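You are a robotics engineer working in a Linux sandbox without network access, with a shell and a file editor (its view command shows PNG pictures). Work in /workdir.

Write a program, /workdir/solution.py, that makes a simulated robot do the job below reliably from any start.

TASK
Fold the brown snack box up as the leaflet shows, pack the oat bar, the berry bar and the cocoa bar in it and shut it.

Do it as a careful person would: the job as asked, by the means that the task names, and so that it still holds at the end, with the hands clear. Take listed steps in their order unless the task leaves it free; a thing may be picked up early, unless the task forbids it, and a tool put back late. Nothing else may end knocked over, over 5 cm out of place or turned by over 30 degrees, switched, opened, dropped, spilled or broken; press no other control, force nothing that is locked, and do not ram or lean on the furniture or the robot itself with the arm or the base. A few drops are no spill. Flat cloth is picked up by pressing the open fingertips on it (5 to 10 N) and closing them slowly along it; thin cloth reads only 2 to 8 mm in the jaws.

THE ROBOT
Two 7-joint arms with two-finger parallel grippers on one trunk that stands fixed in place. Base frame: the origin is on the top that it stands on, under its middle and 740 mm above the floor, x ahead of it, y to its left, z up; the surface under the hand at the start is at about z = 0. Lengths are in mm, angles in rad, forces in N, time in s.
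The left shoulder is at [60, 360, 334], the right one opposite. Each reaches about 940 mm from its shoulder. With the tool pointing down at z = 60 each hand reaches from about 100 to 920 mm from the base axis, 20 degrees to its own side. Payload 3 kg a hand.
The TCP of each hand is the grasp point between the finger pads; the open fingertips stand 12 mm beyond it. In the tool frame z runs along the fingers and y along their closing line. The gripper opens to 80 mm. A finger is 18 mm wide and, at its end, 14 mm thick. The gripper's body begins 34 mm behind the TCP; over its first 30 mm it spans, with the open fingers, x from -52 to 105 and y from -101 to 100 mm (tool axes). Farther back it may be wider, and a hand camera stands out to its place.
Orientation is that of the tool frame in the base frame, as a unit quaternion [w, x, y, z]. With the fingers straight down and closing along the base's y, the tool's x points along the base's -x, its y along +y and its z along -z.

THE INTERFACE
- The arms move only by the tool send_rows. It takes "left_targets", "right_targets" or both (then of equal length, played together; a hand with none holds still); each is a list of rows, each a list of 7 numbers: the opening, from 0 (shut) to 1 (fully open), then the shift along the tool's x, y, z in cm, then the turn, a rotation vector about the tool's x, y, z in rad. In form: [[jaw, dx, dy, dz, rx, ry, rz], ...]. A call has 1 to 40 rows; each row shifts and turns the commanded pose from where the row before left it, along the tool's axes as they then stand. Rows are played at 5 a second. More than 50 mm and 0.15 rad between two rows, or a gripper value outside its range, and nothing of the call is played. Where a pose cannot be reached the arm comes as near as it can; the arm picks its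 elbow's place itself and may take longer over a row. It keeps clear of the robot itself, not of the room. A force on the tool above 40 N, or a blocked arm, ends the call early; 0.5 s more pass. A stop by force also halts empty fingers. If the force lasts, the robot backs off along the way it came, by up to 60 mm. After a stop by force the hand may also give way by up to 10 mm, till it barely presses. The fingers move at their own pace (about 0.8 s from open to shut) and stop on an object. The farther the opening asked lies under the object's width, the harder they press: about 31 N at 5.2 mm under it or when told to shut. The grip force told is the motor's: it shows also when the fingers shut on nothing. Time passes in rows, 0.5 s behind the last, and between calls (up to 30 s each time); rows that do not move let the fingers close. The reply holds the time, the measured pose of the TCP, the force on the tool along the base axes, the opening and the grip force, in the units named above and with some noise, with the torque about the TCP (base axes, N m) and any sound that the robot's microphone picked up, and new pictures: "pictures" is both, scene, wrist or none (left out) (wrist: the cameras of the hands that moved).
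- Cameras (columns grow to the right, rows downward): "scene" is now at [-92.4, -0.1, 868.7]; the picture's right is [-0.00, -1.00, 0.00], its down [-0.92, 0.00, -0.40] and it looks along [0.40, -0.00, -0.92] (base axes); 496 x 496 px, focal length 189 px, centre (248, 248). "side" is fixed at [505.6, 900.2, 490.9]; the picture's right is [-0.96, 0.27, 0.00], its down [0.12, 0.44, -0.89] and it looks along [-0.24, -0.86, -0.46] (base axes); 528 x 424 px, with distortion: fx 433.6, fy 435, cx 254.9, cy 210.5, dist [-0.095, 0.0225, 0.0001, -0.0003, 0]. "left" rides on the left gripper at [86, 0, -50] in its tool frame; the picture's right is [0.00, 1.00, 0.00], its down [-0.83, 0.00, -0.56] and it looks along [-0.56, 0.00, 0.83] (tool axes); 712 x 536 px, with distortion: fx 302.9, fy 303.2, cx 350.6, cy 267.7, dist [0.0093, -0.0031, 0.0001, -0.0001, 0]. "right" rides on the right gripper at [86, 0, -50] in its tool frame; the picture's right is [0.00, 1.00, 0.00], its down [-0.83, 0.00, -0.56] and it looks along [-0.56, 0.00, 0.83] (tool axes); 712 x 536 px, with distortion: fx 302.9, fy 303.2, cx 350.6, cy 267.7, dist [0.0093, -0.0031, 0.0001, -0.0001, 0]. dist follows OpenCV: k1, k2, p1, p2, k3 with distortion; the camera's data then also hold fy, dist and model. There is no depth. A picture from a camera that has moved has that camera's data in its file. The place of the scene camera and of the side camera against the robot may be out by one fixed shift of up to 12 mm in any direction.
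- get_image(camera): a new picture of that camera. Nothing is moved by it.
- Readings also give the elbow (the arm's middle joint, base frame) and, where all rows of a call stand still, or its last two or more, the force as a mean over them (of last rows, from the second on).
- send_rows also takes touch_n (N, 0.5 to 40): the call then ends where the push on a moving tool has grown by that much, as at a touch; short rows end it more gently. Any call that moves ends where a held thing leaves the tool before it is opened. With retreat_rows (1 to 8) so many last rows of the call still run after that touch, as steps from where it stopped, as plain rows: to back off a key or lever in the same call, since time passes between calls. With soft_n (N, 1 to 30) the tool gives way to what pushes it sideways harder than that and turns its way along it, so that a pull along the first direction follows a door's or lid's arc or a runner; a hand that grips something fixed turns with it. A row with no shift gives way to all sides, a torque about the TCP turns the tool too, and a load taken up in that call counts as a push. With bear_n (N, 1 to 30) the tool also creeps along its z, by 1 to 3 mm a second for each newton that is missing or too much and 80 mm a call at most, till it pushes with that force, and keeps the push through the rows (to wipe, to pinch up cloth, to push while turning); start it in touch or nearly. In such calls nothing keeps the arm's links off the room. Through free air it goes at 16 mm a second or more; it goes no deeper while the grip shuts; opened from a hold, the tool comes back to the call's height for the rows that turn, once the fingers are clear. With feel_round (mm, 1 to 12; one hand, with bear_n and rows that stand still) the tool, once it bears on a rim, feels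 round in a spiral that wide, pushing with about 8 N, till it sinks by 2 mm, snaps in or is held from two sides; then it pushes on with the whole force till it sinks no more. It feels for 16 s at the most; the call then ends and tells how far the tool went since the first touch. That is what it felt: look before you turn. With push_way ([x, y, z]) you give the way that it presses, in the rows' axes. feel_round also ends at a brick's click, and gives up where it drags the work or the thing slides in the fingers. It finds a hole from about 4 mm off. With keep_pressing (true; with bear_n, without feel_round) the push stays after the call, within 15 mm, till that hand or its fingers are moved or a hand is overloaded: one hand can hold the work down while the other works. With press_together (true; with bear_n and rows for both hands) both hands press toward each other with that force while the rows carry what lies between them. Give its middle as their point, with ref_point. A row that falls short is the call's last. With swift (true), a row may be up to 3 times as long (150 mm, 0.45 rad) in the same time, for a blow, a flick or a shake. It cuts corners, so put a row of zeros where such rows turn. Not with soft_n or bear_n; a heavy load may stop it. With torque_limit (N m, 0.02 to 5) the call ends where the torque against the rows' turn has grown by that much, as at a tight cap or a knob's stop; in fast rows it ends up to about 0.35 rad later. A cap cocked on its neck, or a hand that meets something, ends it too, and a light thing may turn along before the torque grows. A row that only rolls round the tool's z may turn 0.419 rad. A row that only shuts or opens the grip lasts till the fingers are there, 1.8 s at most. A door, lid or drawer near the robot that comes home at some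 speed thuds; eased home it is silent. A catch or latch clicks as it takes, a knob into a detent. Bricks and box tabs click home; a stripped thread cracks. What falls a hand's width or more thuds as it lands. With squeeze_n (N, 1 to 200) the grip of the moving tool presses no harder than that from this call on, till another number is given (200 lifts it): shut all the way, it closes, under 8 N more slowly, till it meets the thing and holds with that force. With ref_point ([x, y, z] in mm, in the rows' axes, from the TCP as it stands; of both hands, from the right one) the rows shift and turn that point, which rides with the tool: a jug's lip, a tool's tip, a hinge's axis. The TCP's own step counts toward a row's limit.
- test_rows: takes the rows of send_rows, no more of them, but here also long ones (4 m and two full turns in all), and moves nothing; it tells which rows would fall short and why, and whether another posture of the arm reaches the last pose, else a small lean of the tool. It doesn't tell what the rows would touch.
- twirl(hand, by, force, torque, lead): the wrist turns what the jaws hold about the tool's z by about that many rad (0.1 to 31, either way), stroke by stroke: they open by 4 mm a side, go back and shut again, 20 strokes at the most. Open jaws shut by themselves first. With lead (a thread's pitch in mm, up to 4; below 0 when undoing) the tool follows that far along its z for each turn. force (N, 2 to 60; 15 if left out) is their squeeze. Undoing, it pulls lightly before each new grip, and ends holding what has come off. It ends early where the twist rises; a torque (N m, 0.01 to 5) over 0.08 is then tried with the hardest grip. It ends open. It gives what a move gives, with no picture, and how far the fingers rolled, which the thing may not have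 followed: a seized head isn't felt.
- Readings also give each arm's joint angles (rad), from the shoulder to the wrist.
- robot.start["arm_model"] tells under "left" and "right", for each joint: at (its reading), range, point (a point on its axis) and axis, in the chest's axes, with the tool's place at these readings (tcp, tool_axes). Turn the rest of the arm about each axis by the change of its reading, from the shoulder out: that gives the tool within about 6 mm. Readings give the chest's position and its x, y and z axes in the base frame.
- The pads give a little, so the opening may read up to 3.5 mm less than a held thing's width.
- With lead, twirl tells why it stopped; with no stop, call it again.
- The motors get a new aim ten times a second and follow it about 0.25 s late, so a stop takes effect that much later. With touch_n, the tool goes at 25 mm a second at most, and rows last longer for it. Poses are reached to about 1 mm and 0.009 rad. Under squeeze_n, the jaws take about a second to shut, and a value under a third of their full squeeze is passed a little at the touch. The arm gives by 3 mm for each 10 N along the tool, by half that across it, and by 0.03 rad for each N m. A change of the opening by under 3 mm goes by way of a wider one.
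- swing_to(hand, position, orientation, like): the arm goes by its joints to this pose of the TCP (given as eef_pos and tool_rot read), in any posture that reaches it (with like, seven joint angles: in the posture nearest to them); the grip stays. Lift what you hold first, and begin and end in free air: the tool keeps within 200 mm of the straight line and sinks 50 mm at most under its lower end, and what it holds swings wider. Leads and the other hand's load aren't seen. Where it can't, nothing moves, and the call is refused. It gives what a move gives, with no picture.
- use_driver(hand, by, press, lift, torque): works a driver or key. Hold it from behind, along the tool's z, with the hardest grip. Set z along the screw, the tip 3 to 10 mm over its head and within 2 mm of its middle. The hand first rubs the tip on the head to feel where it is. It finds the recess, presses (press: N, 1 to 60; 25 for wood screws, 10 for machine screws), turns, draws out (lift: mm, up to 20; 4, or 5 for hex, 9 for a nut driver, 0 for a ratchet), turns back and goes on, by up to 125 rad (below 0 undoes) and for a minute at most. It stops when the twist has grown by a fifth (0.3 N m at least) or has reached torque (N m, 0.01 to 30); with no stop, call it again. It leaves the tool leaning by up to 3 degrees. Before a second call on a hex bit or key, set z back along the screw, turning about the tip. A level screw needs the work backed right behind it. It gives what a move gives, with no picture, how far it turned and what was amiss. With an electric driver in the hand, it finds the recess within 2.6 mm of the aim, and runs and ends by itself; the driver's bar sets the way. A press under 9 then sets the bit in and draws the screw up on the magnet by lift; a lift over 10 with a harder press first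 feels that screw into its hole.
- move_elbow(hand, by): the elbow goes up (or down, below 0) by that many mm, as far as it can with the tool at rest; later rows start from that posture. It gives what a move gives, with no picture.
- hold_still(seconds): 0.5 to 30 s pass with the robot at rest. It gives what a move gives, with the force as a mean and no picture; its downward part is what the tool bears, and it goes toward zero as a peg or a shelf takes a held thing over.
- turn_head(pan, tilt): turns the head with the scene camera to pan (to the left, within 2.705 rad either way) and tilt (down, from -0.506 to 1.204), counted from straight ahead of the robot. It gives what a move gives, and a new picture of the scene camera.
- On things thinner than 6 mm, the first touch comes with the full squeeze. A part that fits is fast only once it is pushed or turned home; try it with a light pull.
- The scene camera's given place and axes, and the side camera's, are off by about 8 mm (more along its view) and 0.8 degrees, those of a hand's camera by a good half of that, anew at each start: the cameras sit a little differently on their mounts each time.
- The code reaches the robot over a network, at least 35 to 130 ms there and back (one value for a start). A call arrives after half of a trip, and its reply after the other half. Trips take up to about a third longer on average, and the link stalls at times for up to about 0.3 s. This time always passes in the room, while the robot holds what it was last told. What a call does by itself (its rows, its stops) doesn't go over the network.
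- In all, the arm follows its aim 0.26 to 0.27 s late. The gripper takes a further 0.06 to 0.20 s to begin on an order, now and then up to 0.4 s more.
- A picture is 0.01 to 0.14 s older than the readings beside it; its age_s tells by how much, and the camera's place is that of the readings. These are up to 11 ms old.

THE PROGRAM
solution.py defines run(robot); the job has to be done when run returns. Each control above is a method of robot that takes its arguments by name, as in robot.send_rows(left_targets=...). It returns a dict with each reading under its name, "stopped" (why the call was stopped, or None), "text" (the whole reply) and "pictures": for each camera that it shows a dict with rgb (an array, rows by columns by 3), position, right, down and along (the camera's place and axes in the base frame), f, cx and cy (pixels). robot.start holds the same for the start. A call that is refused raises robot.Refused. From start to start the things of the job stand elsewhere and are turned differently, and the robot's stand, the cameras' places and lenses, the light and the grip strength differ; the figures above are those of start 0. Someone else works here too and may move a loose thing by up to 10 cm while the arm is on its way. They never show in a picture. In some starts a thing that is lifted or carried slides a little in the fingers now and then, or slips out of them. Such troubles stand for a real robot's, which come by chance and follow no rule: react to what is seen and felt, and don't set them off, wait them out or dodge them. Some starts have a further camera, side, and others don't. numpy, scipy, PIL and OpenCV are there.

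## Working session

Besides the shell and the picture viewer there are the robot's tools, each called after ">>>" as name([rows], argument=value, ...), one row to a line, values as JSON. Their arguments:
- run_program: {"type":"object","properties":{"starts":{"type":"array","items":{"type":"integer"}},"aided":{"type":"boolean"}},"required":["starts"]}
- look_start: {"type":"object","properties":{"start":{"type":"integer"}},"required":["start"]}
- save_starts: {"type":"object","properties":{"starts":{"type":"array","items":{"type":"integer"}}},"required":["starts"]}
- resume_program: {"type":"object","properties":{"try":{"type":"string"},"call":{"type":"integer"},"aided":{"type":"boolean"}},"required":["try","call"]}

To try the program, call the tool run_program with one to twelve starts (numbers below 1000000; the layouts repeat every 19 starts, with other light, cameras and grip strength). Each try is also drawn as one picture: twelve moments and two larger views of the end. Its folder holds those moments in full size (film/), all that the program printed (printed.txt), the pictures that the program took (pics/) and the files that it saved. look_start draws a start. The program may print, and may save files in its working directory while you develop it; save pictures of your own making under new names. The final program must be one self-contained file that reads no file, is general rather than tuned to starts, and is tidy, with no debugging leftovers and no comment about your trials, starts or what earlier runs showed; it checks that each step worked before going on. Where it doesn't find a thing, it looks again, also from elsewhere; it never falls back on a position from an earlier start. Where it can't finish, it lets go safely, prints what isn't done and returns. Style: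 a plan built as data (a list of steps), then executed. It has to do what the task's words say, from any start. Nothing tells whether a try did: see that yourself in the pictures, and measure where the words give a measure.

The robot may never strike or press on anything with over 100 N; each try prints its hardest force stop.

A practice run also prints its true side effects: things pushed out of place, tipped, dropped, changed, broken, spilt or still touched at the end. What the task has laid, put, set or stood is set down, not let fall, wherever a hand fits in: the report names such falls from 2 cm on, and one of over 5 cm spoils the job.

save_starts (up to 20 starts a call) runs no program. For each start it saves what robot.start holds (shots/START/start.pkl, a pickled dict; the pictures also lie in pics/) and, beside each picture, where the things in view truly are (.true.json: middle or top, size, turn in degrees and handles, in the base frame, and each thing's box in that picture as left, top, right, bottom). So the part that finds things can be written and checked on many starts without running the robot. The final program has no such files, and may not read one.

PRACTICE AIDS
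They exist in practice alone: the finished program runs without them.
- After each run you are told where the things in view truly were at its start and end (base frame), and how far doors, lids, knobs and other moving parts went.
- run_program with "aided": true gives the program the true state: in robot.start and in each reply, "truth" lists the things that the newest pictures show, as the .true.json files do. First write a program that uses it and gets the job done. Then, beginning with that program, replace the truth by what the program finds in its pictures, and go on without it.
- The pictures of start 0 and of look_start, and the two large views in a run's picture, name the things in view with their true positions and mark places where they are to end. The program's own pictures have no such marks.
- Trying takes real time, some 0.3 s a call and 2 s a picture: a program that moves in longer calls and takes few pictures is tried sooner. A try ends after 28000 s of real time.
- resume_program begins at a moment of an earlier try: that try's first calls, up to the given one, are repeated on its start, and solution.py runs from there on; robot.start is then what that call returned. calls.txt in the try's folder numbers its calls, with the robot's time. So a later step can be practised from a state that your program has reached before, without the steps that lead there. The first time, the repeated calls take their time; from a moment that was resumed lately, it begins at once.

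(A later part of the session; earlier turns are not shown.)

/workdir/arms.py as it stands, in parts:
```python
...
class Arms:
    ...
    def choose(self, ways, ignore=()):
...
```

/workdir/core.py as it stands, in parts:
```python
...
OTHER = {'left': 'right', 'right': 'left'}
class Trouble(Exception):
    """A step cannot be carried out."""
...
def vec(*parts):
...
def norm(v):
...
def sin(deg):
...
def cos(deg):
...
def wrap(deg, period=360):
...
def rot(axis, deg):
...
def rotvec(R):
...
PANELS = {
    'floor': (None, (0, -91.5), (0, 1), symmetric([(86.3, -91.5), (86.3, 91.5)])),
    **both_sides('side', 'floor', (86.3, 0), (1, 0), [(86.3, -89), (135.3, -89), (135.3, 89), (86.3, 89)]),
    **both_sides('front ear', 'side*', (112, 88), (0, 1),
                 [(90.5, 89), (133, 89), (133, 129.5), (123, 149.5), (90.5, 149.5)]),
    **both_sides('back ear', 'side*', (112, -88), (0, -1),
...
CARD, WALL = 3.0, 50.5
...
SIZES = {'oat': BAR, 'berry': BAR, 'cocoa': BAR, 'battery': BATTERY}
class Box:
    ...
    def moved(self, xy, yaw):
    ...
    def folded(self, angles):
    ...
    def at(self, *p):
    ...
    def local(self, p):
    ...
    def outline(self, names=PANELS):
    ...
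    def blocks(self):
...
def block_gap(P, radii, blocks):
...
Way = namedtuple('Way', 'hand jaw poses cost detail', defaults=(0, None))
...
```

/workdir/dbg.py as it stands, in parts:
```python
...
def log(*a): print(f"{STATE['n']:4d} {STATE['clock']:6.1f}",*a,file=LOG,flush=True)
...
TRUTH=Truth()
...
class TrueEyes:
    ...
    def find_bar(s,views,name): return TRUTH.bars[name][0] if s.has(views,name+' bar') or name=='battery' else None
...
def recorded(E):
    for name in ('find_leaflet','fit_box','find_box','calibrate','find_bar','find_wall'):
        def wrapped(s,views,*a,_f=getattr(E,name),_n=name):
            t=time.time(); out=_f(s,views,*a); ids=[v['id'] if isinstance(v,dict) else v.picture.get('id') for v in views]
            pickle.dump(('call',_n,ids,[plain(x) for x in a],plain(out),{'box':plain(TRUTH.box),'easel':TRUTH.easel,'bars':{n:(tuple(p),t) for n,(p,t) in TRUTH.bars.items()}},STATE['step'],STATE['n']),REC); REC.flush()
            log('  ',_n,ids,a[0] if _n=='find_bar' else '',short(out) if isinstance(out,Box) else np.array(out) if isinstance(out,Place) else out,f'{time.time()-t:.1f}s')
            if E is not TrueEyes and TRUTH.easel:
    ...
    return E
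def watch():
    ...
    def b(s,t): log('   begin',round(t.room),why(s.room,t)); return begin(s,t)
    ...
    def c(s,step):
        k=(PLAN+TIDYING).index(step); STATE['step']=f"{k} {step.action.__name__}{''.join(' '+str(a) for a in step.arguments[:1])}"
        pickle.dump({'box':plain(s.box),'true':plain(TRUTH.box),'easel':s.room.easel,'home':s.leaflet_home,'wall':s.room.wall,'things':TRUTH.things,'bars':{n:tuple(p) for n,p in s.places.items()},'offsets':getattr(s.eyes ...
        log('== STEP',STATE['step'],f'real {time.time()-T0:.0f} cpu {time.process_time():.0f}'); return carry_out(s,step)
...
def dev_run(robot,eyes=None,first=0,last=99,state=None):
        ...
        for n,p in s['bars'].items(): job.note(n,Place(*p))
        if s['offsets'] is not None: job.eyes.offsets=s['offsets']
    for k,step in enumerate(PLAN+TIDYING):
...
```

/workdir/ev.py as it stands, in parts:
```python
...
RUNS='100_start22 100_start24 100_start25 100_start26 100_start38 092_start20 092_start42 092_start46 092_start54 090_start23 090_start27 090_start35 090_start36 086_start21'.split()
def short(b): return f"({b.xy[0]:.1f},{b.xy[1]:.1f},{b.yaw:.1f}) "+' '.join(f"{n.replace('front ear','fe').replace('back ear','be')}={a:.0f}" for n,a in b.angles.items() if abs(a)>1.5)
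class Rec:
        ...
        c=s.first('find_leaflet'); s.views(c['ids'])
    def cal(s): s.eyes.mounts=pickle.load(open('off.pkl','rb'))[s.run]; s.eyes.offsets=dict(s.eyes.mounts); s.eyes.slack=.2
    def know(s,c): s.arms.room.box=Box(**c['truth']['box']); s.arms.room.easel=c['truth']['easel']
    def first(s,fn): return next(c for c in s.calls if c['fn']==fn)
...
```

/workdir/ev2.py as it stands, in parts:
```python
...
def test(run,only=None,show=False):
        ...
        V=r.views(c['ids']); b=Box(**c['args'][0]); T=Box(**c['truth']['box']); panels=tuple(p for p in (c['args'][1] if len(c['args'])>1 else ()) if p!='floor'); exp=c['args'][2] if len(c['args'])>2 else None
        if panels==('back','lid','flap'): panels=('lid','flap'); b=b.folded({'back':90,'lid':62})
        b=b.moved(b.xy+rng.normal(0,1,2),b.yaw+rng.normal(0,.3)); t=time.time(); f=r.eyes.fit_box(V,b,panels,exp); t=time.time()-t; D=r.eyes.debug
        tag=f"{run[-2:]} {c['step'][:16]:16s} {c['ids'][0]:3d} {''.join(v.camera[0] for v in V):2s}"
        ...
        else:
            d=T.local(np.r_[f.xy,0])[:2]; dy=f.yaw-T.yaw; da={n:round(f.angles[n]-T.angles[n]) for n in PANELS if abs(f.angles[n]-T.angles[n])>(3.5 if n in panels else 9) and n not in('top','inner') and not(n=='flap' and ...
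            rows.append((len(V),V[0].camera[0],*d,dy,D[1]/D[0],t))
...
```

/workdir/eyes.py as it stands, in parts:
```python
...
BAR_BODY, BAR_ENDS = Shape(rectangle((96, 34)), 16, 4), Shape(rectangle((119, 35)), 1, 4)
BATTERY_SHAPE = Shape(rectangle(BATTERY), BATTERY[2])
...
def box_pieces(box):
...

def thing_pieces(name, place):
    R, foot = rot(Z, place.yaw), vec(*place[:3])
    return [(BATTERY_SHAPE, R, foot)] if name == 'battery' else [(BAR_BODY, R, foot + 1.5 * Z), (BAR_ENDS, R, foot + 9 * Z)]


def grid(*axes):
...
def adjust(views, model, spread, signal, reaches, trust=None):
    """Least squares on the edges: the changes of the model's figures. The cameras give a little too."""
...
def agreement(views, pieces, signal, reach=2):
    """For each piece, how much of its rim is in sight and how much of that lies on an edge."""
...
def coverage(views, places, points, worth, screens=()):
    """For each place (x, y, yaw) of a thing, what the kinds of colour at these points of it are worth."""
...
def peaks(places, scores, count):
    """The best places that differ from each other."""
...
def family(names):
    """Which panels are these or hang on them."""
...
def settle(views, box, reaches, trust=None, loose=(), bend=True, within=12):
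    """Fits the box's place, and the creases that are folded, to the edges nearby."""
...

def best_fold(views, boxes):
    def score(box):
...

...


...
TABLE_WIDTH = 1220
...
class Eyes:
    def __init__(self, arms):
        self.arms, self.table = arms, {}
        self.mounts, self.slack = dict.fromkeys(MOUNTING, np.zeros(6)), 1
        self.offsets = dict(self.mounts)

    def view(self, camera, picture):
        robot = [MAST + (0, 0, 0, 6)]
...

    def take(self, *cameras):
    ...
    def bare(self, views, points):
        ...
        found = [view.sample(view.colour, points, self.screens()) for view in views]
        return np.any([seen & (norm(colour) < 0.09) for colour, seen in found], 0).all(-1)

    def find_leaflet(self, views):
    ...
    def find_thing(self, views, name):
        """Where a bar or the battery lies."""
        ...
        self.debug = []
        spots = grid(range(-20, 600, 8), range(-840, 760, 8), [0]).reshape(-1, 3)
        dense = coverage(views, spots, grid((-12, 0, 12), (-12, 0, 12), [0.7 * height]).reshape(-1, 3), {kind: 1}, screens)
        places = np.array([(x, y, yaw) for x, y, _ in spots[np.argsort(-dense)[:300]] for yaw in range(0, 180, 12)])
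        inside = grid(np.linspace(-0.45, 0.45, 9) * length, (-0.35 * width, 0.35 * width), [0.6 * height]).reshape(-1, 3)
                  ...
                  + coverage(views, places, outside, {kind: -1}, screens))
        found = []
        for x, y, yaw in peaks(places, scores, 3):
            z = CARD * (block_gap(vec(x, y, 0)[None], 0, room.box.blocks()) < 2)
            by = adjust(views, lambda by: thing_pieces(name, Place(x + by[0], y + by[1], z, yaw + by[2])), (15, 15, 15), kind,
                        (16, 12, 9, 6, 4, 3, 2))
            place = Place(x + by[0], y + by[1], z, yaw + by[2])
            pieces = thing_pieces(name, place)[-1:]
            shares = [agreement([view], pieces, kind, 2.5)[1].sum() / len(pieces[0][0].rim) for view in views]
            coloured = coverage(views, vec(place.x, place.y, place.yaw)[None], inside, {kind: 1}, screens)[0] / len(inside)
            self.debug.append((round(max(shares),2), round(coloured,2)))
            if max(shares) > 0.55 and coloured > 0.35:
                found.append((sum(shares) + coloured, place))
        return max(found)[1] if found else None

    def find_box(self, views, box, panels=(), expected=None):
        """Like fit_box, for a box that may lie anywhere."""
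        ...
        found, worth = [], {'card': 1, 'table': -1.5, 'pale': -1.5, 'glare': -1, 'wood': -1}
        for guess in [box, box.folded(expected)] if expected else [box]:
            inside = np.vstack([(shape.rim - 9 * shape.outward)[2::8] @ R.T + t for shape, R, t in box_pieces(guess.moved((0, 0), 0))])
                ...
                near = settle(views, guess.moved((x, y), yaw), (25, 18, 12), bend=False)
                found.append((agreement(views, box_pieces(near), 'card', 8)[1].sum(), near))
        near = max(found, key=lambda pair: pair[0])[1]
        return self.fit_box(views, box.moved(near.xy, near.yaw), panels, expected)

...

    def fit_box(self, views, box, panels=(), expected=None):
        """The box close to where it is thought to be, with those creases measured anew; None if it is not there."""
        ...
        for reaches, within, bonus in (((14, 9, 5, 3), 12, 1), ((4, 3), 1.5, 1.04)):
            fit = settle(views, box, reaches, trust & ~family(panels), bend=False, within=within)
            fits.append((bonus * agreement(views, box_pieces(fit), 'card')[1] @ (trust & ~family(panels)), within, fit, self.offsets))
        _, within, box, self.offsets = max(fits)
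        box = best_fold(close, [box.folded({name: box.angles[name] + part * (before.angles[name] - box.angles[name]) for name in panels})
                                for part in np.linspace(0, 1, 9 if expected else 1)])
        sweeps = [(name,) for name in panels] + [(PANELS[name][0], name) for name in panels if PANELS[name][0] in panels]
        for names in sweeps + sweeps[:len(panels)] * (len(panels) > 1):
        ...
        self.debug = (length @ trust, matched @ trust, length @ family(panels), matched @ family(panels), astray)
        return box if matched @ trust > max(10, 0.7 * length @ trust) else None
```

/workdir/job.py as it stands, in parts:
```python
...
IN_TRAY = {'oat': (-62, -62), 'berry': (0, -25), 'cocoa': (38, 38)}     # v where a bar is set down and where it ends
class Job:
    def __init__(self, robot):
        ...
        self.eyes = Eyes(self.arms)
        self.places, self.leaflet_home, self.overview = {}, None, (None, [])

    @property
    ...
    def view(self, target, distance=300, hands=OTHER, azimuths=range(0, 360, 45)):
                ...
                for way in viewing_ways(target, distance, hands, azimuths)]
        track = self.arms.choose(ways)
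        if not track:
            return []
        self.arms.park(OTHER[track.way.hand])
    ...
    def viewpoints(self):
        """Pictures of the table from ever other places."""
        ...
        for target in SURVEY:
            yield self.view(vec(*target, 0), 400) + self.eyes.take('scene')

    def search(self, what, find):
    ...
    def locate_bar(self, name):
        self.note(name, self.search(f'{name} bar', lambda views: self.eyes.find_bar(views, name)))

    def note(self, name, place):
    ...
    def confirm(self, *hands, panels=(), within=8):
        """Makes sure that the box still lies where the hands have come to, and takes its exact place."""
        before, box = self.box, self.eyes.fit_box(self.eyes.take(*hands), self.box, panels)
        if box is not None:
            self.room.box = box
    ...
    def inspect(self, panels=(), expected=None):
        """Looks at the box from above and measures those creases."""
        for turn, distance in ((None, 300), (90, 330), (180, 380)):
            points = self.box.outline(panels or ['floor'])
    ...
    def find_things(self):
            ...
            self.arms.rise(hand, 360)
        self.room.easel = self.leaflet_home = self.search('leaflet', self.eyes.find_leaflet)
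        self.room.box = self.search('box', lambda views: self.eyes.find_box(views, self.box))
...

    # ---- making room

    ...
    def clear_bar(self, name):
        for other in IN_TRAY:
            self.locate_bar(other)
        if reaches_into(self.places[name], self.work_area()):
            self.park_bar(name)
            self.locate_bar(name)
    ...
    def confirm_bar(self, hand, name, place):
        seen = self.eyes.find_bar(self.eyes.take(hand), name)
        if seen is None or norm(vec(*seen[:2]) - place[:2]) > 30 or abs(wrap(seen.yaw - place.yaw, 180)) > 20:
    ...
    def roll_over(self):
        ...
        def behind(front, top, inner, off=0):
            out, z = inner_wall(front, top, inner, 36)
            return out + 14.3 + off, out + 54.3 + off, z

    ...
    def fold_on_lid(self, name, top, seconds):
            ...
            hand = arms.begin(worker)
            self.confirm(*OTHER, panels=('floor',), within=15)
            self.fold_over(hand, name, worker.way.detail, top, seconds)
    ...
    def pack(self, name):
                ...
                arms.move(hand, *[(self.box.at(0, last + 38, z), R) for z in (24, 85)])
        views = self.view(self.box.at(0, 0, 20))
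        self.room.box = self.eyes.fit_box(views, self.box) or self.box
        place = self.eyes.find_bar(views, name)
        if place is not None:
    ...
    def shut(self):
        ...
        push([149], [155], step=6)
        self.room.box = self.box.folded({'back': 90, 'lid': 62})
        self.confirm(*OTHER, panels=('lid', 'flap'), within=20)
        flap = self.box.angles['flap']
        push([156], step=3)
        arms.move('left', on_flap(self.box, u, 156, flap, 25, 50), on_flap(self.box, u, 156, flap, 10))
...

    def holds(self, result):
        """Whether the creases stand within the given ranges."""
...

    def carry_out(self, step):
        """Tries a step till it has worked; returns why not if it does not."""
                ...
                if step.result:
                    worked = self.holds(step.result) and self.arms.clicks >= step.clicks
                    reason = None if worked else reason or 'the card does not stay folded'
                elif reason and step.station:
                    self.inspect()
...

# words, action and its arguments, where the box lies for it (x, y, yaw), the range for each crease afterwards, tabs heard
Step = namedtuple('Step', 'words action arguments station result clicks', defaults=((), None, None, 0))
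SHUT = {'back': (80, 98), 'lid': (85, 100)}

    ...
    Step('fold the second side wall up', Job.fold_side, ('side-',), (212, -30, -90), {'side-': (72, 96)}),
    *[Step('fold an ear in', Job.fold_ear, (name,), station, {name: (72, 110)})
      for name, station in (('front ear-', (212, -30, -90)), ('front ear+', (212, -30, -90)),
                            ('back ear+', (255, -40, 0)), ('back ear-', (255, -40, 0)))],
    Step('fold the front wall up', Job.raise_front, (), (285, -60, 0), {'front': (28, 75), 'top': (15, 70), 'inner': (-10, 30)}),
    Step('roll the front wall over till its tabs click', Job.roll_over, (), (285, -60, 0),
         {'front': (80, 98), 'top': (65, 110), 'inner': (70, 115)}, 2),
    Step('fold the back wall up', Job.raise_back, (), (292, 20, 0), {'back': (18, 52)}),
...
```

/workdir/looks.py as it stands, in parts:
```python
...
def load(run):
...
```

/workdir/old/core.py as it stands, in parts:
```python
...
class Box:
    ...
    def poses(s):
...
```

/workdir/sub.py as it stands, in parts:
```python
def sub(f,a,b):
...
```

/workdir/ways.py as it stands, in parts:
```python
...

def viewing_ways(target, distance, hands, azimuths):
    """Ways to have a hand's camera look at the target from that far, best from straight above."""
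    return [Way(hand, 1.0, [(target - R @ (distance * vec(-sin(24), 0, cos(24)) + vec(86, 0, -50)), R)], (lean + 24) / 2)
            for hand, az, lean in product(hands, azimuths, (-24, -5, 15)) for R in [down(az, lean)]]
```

View /workdir/pics/m.png

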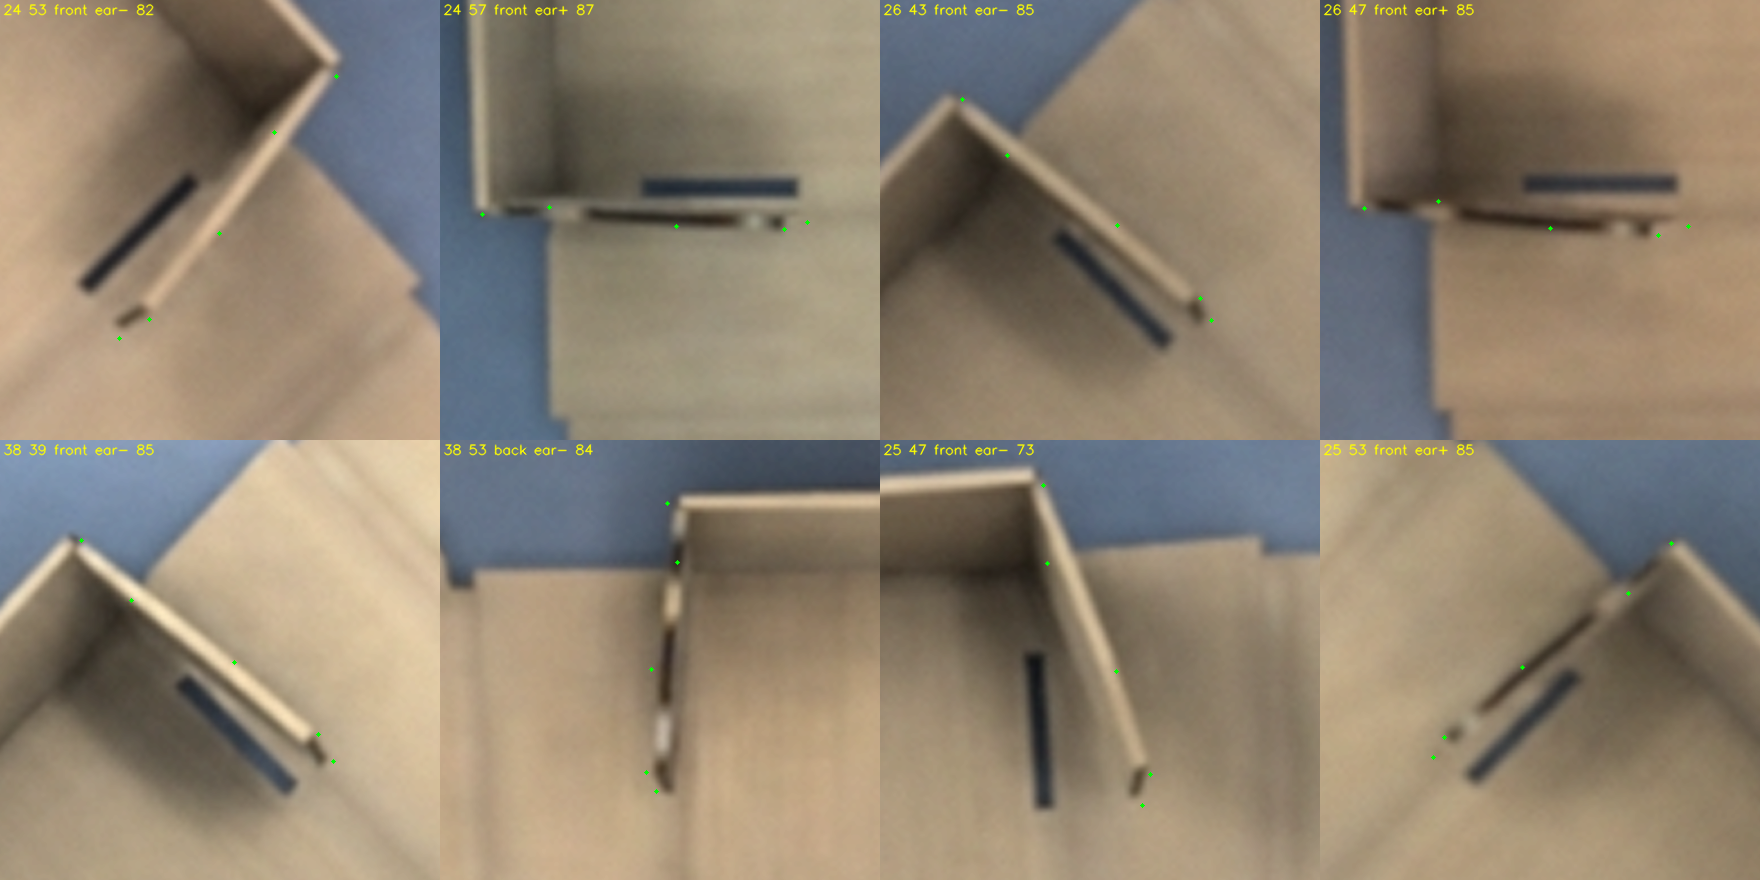

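```bash
cd /workdir && export OMP_NUM_THREADS=1 && cp job.py job_aided.py && python3 - <<'E'
from sub import *
f='eyes.py'
sub(f,"def fit_box(self, views, box, panels=(), expected=None):","def fit_box(self, views, box, panels=(), expected=None, least=0.7):")
sub(f,"max(10, 0.7 * length @ trust)","max(10, least * length @ trust)")
sub(f,"fit = settle(views, box, reaches, trust & ~family(panels), bend=False, within=within)","fit = settle(views, box, reaches, trust & ~family(panels), within=within)")
sub(f,'''        box = best_fold(close, [box.folded({name: box.angles[name] + part * (before.angles[name] - box.angles[name]) for name in panels})
                                for part in np.linspace(0, 1, 9 if expected else 1)])
''','''        if expected and len(expected) > 1:
            box = best_fold(close, [partly(before, expected, part).moved(box.xy, box.yaw) for part in np.linspace(1, 0, 40)])
''')
sub(f,"def best_fold(",'''def partly(box, angles, part):
    return box.folded({name: box.angles[name] + part * (angle - box.angles[name]) for name, angle in angles.items()})


def best_fold(''')
sub(f,"for guess in [box, box.folded(expected)] if expected else [box]:","for guess in [partly(box, expected, part) for part in (0, 0.35, 0.7, 1)] if expected else [box]:")
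sub(f,'''                found.append((agreement(views, box_pieces(near), 'card', 8)[1].sum(), near))
''','''                length, matched = agreement(views, box_pieces(near), 'card', 6)
                found.append(((matched - 0.3 * length).sum(), near))
''')
sub(f,'''def thing_pieces(name, place):
    R, foot = rot(Z, place.yaw), vec(*place[:3])
    return [(BATTERY_SHAPE, R, foot)] if name == 'battery' else [(BAR_BODY, R, foot + 1.5 * Z), (BAR_ENDS, R, foot + 9 * Z)]
''','''def thing_pieces(name, place, on_edge=False):
    R, middle = rot(Z, place.yaw) @ rot(X, 90 * on_edge), vec(*place[:3]) + Z * SIZES[name][2 - on_edge] / 2
    shapes = [BATTERY_SHAPE] if name == 'battery' else [BAR_BODY, BAR_ENDS]
    return [(shape, R, middle - R[:, 2] * shape.thickness / 2) for shape in shapes]
''')
cut(f,"        found = []\n        for x, y, yaw in peaks(places, scores, 3):","    def find_box(",'''        found = []
        for (x, y, yaw), on_edge in product(peaks(places, scores, 2), (False, True)):
            z = CARD * (block_gap(vec(x, y, 0)[None], 0, room.box.blocks()) < 2)
            by = adjust(views, lambda by: thing_pieces(name, Place(x + by[0], y + by[1], z, yaw + by[2]), on_edge), (15, 15, 15), kind,
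                        (16, 12, 9, 6, 4, 3, 2))
            place = Place(x + by[0], y + by[1], z, yaw + by[2])
            sights = [np.sum(agreement([view], thing_pieces(name, place, on_edge), kind, 2.5), 1) for view in views]
            shares = [matched / max(length, 75) for length, matched in sights]
            coloured = coverage(views, vec(place.x, place.y, place.yaw)[None], inside, {kind: 1}, screens)[0] / len(inside)
            self.debug.append((round(max(shares),2), round(coloured,2)))
            if max(shares) > 0.55 and coloured > 0.35:
                found.append((sum(shares) + coloured - 0.15 * on_edge, place))
        return max(found)[1] if found else None

''')
sub(f,"spots = grid(range(-20, 600, 8), range(-840, 760, 8), [0]).reshape(-1, 3)\n        dense = coverage(views, spots, grid((-12, 0, 12), (-12, 0, 12), [0.7 * height])",
"spots = grid(range(-20, 600, 8), self.table_end + np.arange(10, TABLE_WIDTH, 8), [0]).reshape(-1, 3)\n        dense = coverage(views, spots, grid((-9, 9), (-9, 9), [0.7 * height])")
sub(f,"spots[np.argsort(-dense)[:300]]","spots[np.argsort(-dense)[:np.clip((dense > 1).sum(), 1, 250)]]")
sub(f,"        self.arms, self.table = arms, {}\n","        self.arms, self.table, self.table_end = arms, {}, None\n")
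sub(f,'''        return np.any([seen & (norm(colour) < 0.09) for colour, seen in found], 0).all(-1)''','''        on_table = (points[:, 1] > self.table_end + 10) & (points[:, 1] < self.table_end + TABLE_WIDTH - 10)
        return (on_table & np.any([seen & (norm(colour) < 0.09) for colour, seen in found], 0)).all()''')

f='ways.py'
cut(f,"def viewing_ways(","for hand, az, lean in",'''def viewing_ways(target, distance, hands):
    """Ways to have a hand's camera look at the target from that far, best from straight above."""
    return [Way(hand, 1.0, [(target - R @ (distance * vec(-sin(24), 0, cos(24)) + vec(86, 0, -50)), R)], (lean + 24) / 2, az)
            ''')
sub(f,"product(hands, azimuths, (-24, -5, 15))","product(hands, range(0, 360, 30), (-24, -5, 15))")

f='job.py'
cut(f,"    def view(self","        track = self.arms.choose(ways)\n        if not track:\n            return []",'''    def view(self, targets, distance=300, hands=OTHER, azimuth=None):
        """A picture of one of the targets by a hand's camera, if one can get there."""
        def effort(way):
            (p, R), (q, S) = way.poses[0], self.arms.aim[way.hand]
            return norm(p - q) / 60 + (3 * norm(rotvec(R.T @ S)) if azimuth is None else abs(wrap(way.detail - azimuth)) / 3)

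        ways = [way._replace(cost=way.cost + effort(way)) for target in targets for way in viewing_ways(target, distance, hands)]
''')
sub(f,"self.view(vec(*target, 0), 400)","self.view([vec(*target, 0)], 400)")
sub(f,"self.eyes.find_bar(views, name)))","self.eyes.find_thing(views, name)))")
cut(f,"        before, box = self.box, self.eyes.fit_box(","        if box is not None:",'''        before, views = self.box, self.eyes.take(*hands)
        box = self.eyes.fit_box(views, before, panels) or self.eyes.fit_box(views + self.eyes.take('scene'), before, panels)
''')
cut(f,"        for turn, distance in ((None, 300)","            if box:\n",'''        for azimuth, distance in ((None, 300), (90, 330), (180, 380)):
            points = self.box.outline(panels or ['floor'])
            target = (points.min(0) + points.max(0) + self.box.at(0, 0, 0)) / 3 * (1, 1, 0) + 30 * Z
            views = self.view([target], distance, azimuth=azimuth) + self.eyes.take('scene')
            box = (self.eyes.fit_box(views, self.box, panels, expected, 0.9)
                   or self.eyes.find_box(views, self.box, panels, expected))
''')
cut(f,"        self.room.easel = self.leaflet_home = self.search(","    # ---- making room",'''        self.room.easel, self.first_views = self.search('leaflet', lambda views: (place := self.eyes.find_leaflet(views)) and (place, views))
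        self.leaflet_home = self.room.easel
        self.room.box = self.search('box', lambda views: self.eyes.find_box(views, self.box))
        self.find_wall()

    def find_wall(self):
        self.eyes.table_end = self.search("table's end", self.eyes.find_table)
        self.room.wall = self.eyes.table_end - 32

    def calibrate(self):
        """Views of the flat blank from several sides show how the cameras really sit."""
        self.room.box = self.search('box', lambda views: self.eyes.find_box(views, self.box))
        middles = [self.box.at(u, v, 0) for u, v in ((0, -70), (60, 20), (-60, 20), (60, -160), (-60, -160))]
        corners = [self.box.at(u, v, 0) for u in (95, -95) for v in (150, -145, -300)]
        views = []
        for hand, (targets, distance, azimuth) in product(OTHER, ((middles, 350, 0), (corners, 150, 90), (middles, 280, 180),
                                                                  (corners, 150, -90), (middles, 230, -90))):
            views += self.view([p for p in targets if p[0] > 90], distance, [hand], azimuth)
        views += next(self.viewpoints())
        box = self.eyes.calibrate(views, self.box)
        if not box:
            raise Trouble('the pictures of the blank do not agree')
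        self.room.box, self.leaflet_home = box, self.eyes.find_leaflet(self.first_views) or self.leaflet_home
        self.room.easel = self.search('leaflet', self.eyes.find_leaflet)
        self.find_wall()
        battery = self.eyes.find_thing(views[-3:], 'battery')
        if battery:
            self.note('battery', battery)

''')
sub(f,"        self.places, self.leaflet_home, self.overview = {}, None, (None, [])\n","        self.places, self.leaflet_home, self.first_views, self.overview = {}, None, [], (None, [])\n")
sub(f,"        for other in IN_TRAY:\n            self.locate_bar(other)\n","        for other in IN_TRAY:\n            if other == name or other not in self.places:\n                self.locate_bar(other)\n")
sub(f,"seen = self.eyes.find_bar(self.eyes.take(hand), name)","seen = self.eyes.find_thing(self.eyes.take(hand), name)")
sub(f,"self.confirm(*OTHER, panels=('floor',), within=15)","self.confirm(*OTHER, within=15)")
sub(f,"views = self.view(self.box.at(0, 0, 20))","views = self.view([self.box.at(0, 0, 20)])")
sub(f,"place = self.eyes.find_bar(views, name)","place = self.eyes.find_thing(views, name) if views else None")
sub(f,'''        self.room.box = self.box.folded({'back': 90, 'lid': 62})
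        self.confirm(*OTHER, panels=('lid', 'flap'), within=20)
        flap = self.box.angles['flap']
''','''        standing, self.room.box = self.box, self.box.folded({'back': 90, 'lid': 62})
        try:
            self.confirm(*OTHER, panels=('lid', 'flap'), within=20)
        finally:
            self.room.box = self.box.folded({part: standing.angles[part] for part in SHUT})
        flap = self.box.angles['flap']
''')
cut(f,"    def holds(self, result):","    def carry_out(",'''    def holds(self, step):
        """Whether the creases stand within the step's ranges, and its tabs have been heard to click."""
        if self.arms.clicks < 2 * bool(step.latched):
            self.inspect((*step.result, *step.latched))
            return False
        expected = {name: (low + high) / 2 for name, (low, high) in step.result.items()}
        self.inspect(tuple(expected), {**expected, **step.latched})
        return all(low <= self.box.angles[name] <= high for name, (low, high) in step.result.items())

''')
sub(f,'''                    worked = self.holds(step.result) and self.arms.clicks >= step.clicks
                    reason = None if worked else reason or 'the card does not stay folded'
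''','''                    reason = None if self.holds(step) else reason or 'the card does not stay folded'
''')
sub(f,'''# words, action and its arguments, where the box lies for it (x, y, yaw), the range for each crease afterwards, tabs heard
Step = namedtuple('Step', 'words action arguments station result clicks', defaults=((), None, None, 0))''','''# words, action and its arguments, where the box lies for it (x, y, yaw), the range for each crease afterwards,
# the creases that the two tabs then hold
Step = namedtuple('Step', 'words action arguments station result latched', defaults=((), None, None, {}))''')
sub(f,"{name: (72, 110)}","{name: (74, 118)}")
sub(f,"{'front': (28, 75), 'top': (15, 70), 'inner': (-10, 30)}","{'front': (26, 75), 'top': (8, 65), 'inner': (-12, 32)}")
sub(f,"{'front': (80, 98), 'top': (65, 110), 'inner': (70, 115)}, 2)","{'front': (78, 100)}, {'top': 87, 'inner': 92})")

f='dbg.py'
sub(f,"for name in ('find_leaflet','fit_box','find_box','calibrate','find_bar','find_wall'):","for name in ('find_leaflet','fit_box','find_box','calibrate','find_thing','find_table'):")
sub(f,"t=time.time(); out=_f(s,views,*a);","t=time.time(); s.debug=None; out=_f(s,views,*a); _n={'find_thing':'find_bar','find_table':'find_wall'}.get(_n,_n);")
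cut(f,"            log('  ',_n,ids,","            return out",'''            T=TRUTH.box; e=''
            if isinstance(out,Box): e=f"err {T.local(np.r_[out.xy,0])[:2]} {out.yaw-T.yaw:.1f} "+' '.join(f'{n}{out.angles[n]-T.angles[n]:+.0f}' for n in PANELS if abs(out.angles[n]-T.angles[n])>5)
            elif _n=='find_bar' and out and a[0] in TRUTH.bars: p=TRUTH.bars[a[0]][0]; e=f"err {(vec(*out[:3])-p[:3])@rot(Z,p.yaw)} {wrap(out.yaw-p.yaw,180):.1f}"
            elif _n=='find_leaflet' and out and TRUTH.easel: e=f"err {out[0]-TRUTH.easel[0]} {out[1]-TRUTH.easel[1]:.1f}"
            elif out is None: e='true '+short(T) if 'box' in _n else ''
            log('  ',_n,ids,a[0] if _n=='find_bar' else '',short(out) if isinstance(out,Box) else np.array(out) if isinstance(out,Place) else out,e,np.round(s.debug[:2]) if 'box' in _n and s.debug else '',f'{time.time()-t:.1f}s')
            if _n=='calibrate': pickle.dump(s.mounts,open('mounts.pkl','wb')); log('     ',s.mounts)
''')
sub(f,"'offsets':getattr(s.eyes,'offsets',None)","'offsets':(s.eyes.mounts,s.eyes.slack,s.eyes.table,s.eyes.table_end),'clicks':s.arms.clicks")
sub(f,"        if s['offsets'] is not None: job.eyes.offsets=s['offsets']","        e=job.eyes; e.mounts,e.slack,e.table,e.table_end=s['offsets']; e.offsets=dict(e.mounts); job.arms.clicks=s['clicks']")
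sub('ev.py',"    def cal(s): s.eyes.mounts=pickle.load(open('off.pkl','rb'))[s.run];","    def cal(s): s.eyes.mounts=pickle.load(open('off.pkl','rb')).get(s.run) or pickle.load(open(f'runs/{s.run}/mounts.pkl','rb')); s.eyes.table_end=s.first('find_wall')['out']+(32 if s.run<'101' else 0);")
sub('ev2.py',"        if panels==('back','lid','flap')","        if exp and 'inner' in exp and exp['inner']>60: panels=('front',); exp={'front':89,'top':87,'inner':92}\n        if panels==('back','lid'): b=b.folded({'back':30,'lid':0})\n        if panels==('back','lid','flap')")
sub('ev2.py',"f=r.eyes.fit_box(V,b,panels,exp)","f=(r.eyes.fit_box(V,b,panels,exp,.9) or print('global',end=' ') or r.eyes.find_box(V,b,panels,exp)) if V[-1].camera=='scene' else r.eyes.fit_box(V,b,panels,exp)")
sub('ev2.py',"(3.5 if n in panels else 9)","(3.5 if n in panels and 'ear' not in n else 12)")
E
cat dry.py; (python3 ev2.py 100_start22 100_start24 100_start25 > o0 2>&1 & python3 ev2.py 100_start26 100_start38 > o1 2>&1; wait); cat o0 o1 | sed "s/front ear/fe/g; s/back ear/be/g; s/'//g" | cut -c1-170
```

```text
import sys,os,pickle
from lay2 import layout
S=int(sys.argv[1]); L=layout(S); start=pickle.load(open(f'shots/{S}/start.pkl','rb'))
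src=''.join(open(f).read() for f in('core.py','arms.py','ways.py','job.py','dbg.py'))
os.makedirs(f'/tmp/dry{S}',exist_ok=True); os.chdir(f'/tmp/dry{S}'); exec(src)
TRUTH.note(list(L.values()))
class Fake:
    class Refused(Exception): pass
    def __init__(s): s.start=dict(start); s.q={h:vec(*start[h+'_joint angles']) for h in OTHER}; s.w={h:80 for h in OTHER}; s.t=0; s.start=s.reply()
    def reply(s):
        r={'stopped':None,'text':'','clock':s.t}
        for h in OTHER:
            p,R=tool_pose(h,s.q[h]); x,y,z,w=Rotation.from_matrix(R).as_quat()
            r.update({h+'_eef_pos':p,h+'_tool_rot':[w,x,y,z],h+'_joint angles':s.q[h],h+'_contact_force':[0,0,0],h+'_width':s.w[h]})
        return r
    def swing_to(s,hand,position,orientation,like): s.t+=1+np.abs(s.q[hand]-like).max(); s.q[hand]=vec(*like); (JOB[0].room.carrier and position[2]>(250 if 'pack' in STATE['step'] else 150)) and print('   high',STATE['step'],round(position[2])); return s.reply()
    def hold_still(s,seconds): s.t+=seconds; return s.reply()
    def send_rows(s,left_targets=None,right_targets=None,**k):
        h='left' if left_targets else 'right'; p,R=tool_pose(h,s.q[h]); worst={}; top=0
        for row in left_targets or right_targets:
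            assert 0<=row[0]<=1 and norm(row[1:4])<=5 and norm(row[4:])<=.15,row
            p=p+R@vec(*row[1:4])*10; R=R@Rotation.from_rotvec(row[4:]).as_matrix(); s.w[h]=row[0]*80; top=max(top,p[2]); s.t+=.2
            Q,ok=solve(h,p[None],R[None],s.q[h][None]); s.q[h]=Q[0]
            P,g=JOB[0].room.gaps(h,Q,row[0],False); g['apart']=arms_apart(P,spheres(OTHER[h],s.q[OTHER[h]][None],s.w[OTHER[h]]/80)[0])
            g['battery']=block_gap(P,RADIUS,TRUTH.things.values())
            for n,v in g.items():
                if v[0]<3 and n not in('box','table','ahead','bar to box') and not(n=='easel' and 'leaf' in STATE['step']): worst[n]=round(min(worst.get(n,9),v[0]))
        if JOB[0].room.carrier and top>225: print('   high',STATE['step'],round(top))
        if worst: print('   tight',STATE['step'],h,worst)
        if k.get('squeeze_n')==16 or JOB[0].room.carrier: s.w[h]=35
        s.t+=.6; return {**s.reply(),'text':'heard: click, click' if k.get('bear_n')==24 else ''}
JOB=[]
_init=Job.__init__
def init(s,r): _init(s,r); JOB.append(s)
Job.__init__=init
TrueEyes.take=lambda s,*c:[{'id':0,'camera':x,'seen':{'leaflet','oat bar','berry bar','cocoa bar'}} for x in c]
_fit=TrueEyes.fit_box
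NOM={'side+':81,'side-':81,'front':88,'top':85,'inner':94,'back':32,'flap':59,'wing+':91,'wing-':91,'lid':92}
def fit(s,views,box,panels=(),expected=None):
    if 'calib' in STATE['step'] or 'find' in STATE['step']: return TRUTH.box
    if expected:
        a={n:NOM.get(n,86) for n in expected}
        if 'raise_front' in STATE['step']: a={'front':48,'top':38,'inner':2}
        if 'shut' in STATE['step']: a['back']=88
        box=box.folded(a)
    g=block_gap(box.outline(),0,TRUTH.things.values())
    if g<5: print('   battery',STATE['step'],g)
    return box
TrueEyes.fit_box=TrueEyes.find_box=fit
Job.catch=lambda s,hand,lifter,push: (s.arms.move(hand,lifter.pose(lifter.edge.length+4,3),lifter.folding(45)),lifter.edge.length-2)[1]
_note=Job.note
def note(s,n,p):
    if 'pack' in STATE['step'] and abs(s.box.local(vec(*p[:3]))[1])<3 and n=='berry': p=Place(*s.box.at(0,-25,3),p.yaw)
    if norm(vec(*p[:2])-TRUTH.bars[n][0][:2])>5 and p.z==0: print('   park',n,np.round(TRUTH.bars[n][0]),np.round(p))
    TRUTH.bars[n]=(p,0); _note(s,n,p)
Job.note=note
_db=Job.drag_bar
def db(s,n): _db(s,n); p=TRUTH.bars[n][0]; TRUTH.bars[n]=(p._replace(x=p.x-15,y=p.y+45*np.sign(p.y-s.room.easel[0][1])),0); print('   dragged',n)
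Job.drag_bar=db
_ml=Job.move_leaflet
def ml(s,goal):
    fl=s.eyes.find_leaflet; n=[0]
    def f(v):
        n[0]+=1
        if n[0]==3:
            TRUTH.easel=goal; B=[b for b in [*TRUTH.things.values(),*[block(p,SIZES[n]) for n,(p,_) in TRUTH.bars.items()]]]
            P=np.array([c+R@(h*vec(a,b,-1)) for R,c,h in B for a in(-1,0,1) for b in(-1,0,1)]); g=easel_gap(P,0,*goal)
            if g<10 and 'aside' in STATE['step']: print('   leaflet near things',g)
        return fl(v)
    s.eyes.find_leaflet=f; _ml(s,goal); s.eyes.find_leaflet=fl
Job.move_leaflet=ml
if len(sys.argv)>3:
    ATTEMPTS=3; SURVEY=SURVEY[:1]
    def skip(s,*a): s.room.box=Box((316,33),0,{**{n:NOM.get(n,86) for n in PANELS},'floor':0,'lid':0})
    PLAN[6:18]=[Step('skip',skip)]; del PLAN[-1]; TIDYING[:]=[]
print('=====',S); dev_run(Fake(),last=int(sys.argv[2]) if len(sys.argv)>2 else 99)
22 12 raise_front    67 l  [ 2.7 -0.9] 0.0 {} [61. 59.  0.  0.] [] 0.3s
22 12 raise_front    74 ls [-0.8  0.3] 0.3 {front: -4} [183. 182.  43.  43.] [] 3.6s
22 13 roll_over      88 ls [-0.6 -0.9] 0.4 {chain: -21} [161. 160.  31.  31.] [] 1.4s
22 16 fold_on_lid w 103 l  [-2.4  0.7] 0.1 {} [56. 55.  0.  0.] [] 0.3s
   100_start22 l 43 mean [-0.04 -0.02  0.2   0.99  0.77] std [0.91 0.77 0.16]
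   100_start22 r 13 mean [ 0.84 -0.35  0.21  0.99  0.86] std [0.77 0.91 0.07]
24 13 roll_over      87 ls [-0.2 -1.1] -0.1 {chain: -20} [161. 161.  31.  31.] [] 1.5s
24 17 fold_on_lid w 113 ls [-1.4 -1. ] -0.0 {wing-: 7} [224. 220.  26.  26.] [] 0.9s
24 21 shut          149 rs [-0.  -1.2] 0.1 {lid: -4} [205. 202.  87.  86.] [] 5.5s
24 22 make_way_for_ 153 ls [-2.8  0.6] -0.2 {} [178. 178.   0.   0.] [] 0.5s
   100_start24 l 48 mean [-0.33 -0.14 -0.03  0.98  0.69] std [0.8  0.66 0.16]
   100_start24 r 12 mean [0.04 0.01 0.11 0.99 0.87] std [0.71 0.85 0.11]
25 7 fold_side side  40 l  [-2.3  1.2] 0.1 {} [86. 85.  0.  0.] [] 0.2s
25 8 fold_ear front  47 ls [-0.9  0.1] 0.2 {fe-: 21} [170. 168.   5.   4.] [] 0.8s
25 9 fold_ear front  50 r  [ 2.8 -0.6] 0.2 {} [55. 55.  0.  0.] [] 0.2s
25 12 raise_front    66 l  [ 2.9 -0.3] 0.0 {} [66. 66.  0.  0.] [] 0.3s
25 13 roll_over      83 ls [-0.4  0.4] 0.3 {fe-: -13, chain: -19} [156. 152.  26.  26.] [] 1.7s
25 16 fold_on_lid w  98 l  [-2.3 -1.1] 0.4 {} [57. 56.  0.  0.] [] 0.3s
25 17 fold_on_lid w 108 ls [-0.9  0.3] -0.2 {wing-: -5} [142. 142.  32.  32.] [] 0.7s
25 17 fold_on_lid w 115 ls [-2.9 -0.3] -0.1 {wing-: 4} [227. 225.  26.  26.] [] 0.9s
   100_start25 l 53 mean [-0.14  0.29  0.13  0.99  0.68] std [0.94 0.73 0.15]
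   100_start25 r 8 mean [ 0.48 -0.17  0.03  1.    1.07] std [1.08 0.34 0.11]
26 10 fold_ear back  50 l  [-3.9  0.3] 0.6 {} [86. 85.  0.  0.] [] 0.6s
26 12 raise_front    60 l  [ 2.5 -1.3] -0.2 {} [58. 58.  0.  0.] [] 0.2s
26 13 roll_over      77 ls [-0.7 -0.7] -0.0 {chain: -19} [156. 155.  31.  31.] [] 1.3s
26 16 fold_on_lid w  92 l  [-3.3  0.4] 0.2 {} [54. 53.  0.  0.] [] 0.3s
26 16 fold_on_lid w  96 rs [ 3.1 -0.2] 0.7 {wing+: 5} [196. 196.  27.  27.] [] 0.8s
26 17 fold_on_lid w 104 l  [-1.5  2.7] -0.3 {} [74. 73.  0.  0.] [] 0.3s
global 26 21 shut          144 rs [ 0.9 -1.1] 0.2 {back: 6, lid: -11, flap: 61} [192. 170.  78.  58.] [wing+, wing-] 14.9s
26 21 shut          146 r  NONE [113.  52.   0.   0.] [] was off [ -2. -21.] 13
26 21 shut          167 rs [ 0.8 -3.5] -0.1 {back: 4, lid: -4, chain: -13} [164. 152. 101.  89.] [flap] 5.8s
   100_start26 l 52 mean [ 0.01  0.05 -0.06  0.98  0.63] std [1.04 0.78 0.22]
   100_start26 r 15 mean [ 0.75 -0.68 -0.04  0.97  2.79] std [0.88 1.13 0.26]
38 6 fold_side side  29 rs [3.  0.9] -0.1 {} [149. 148.  46.  46.] [] 0.7s
38 10 fold_ear back  46 r  [-0.4  3. ] -0.2 {} [108.  86.   0.   0.] [] 0.7s
38 12 raise_front    56 l  [ 2.1 -1.5] -0.1 {} [59. 59.  0.  0.] [] 0.2s
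38 13 roll_over      77 ls [-0.1 -1. ] -0.1 {chain: -21} [156. 155.  31.  31.] [] 1.5s
38 16 fold_on_lid w  92 l  [-3.1 -1.5] -0.0 {} [54. 53.  0.  0.] [] 0.3s
38 16 fold_on_lid w  94 lr [-0.8  2.4] 0.1 {} [77. 76.  0.  0.] [] 0.3s
38 18 pack oat      106 r  [2.8 1.3] -0.2 {} [74. 65.  0.  0.] [] 0.5s
   100_start38 l 51 mean [-0.27  0.06 -0.04  0.97  0.77] std [0.78 0.88 0.18]
   100_start38 r 16 mean [0.34 0.63 0.02 0.94 2.08] std [1.14 1.02 0.17]
```

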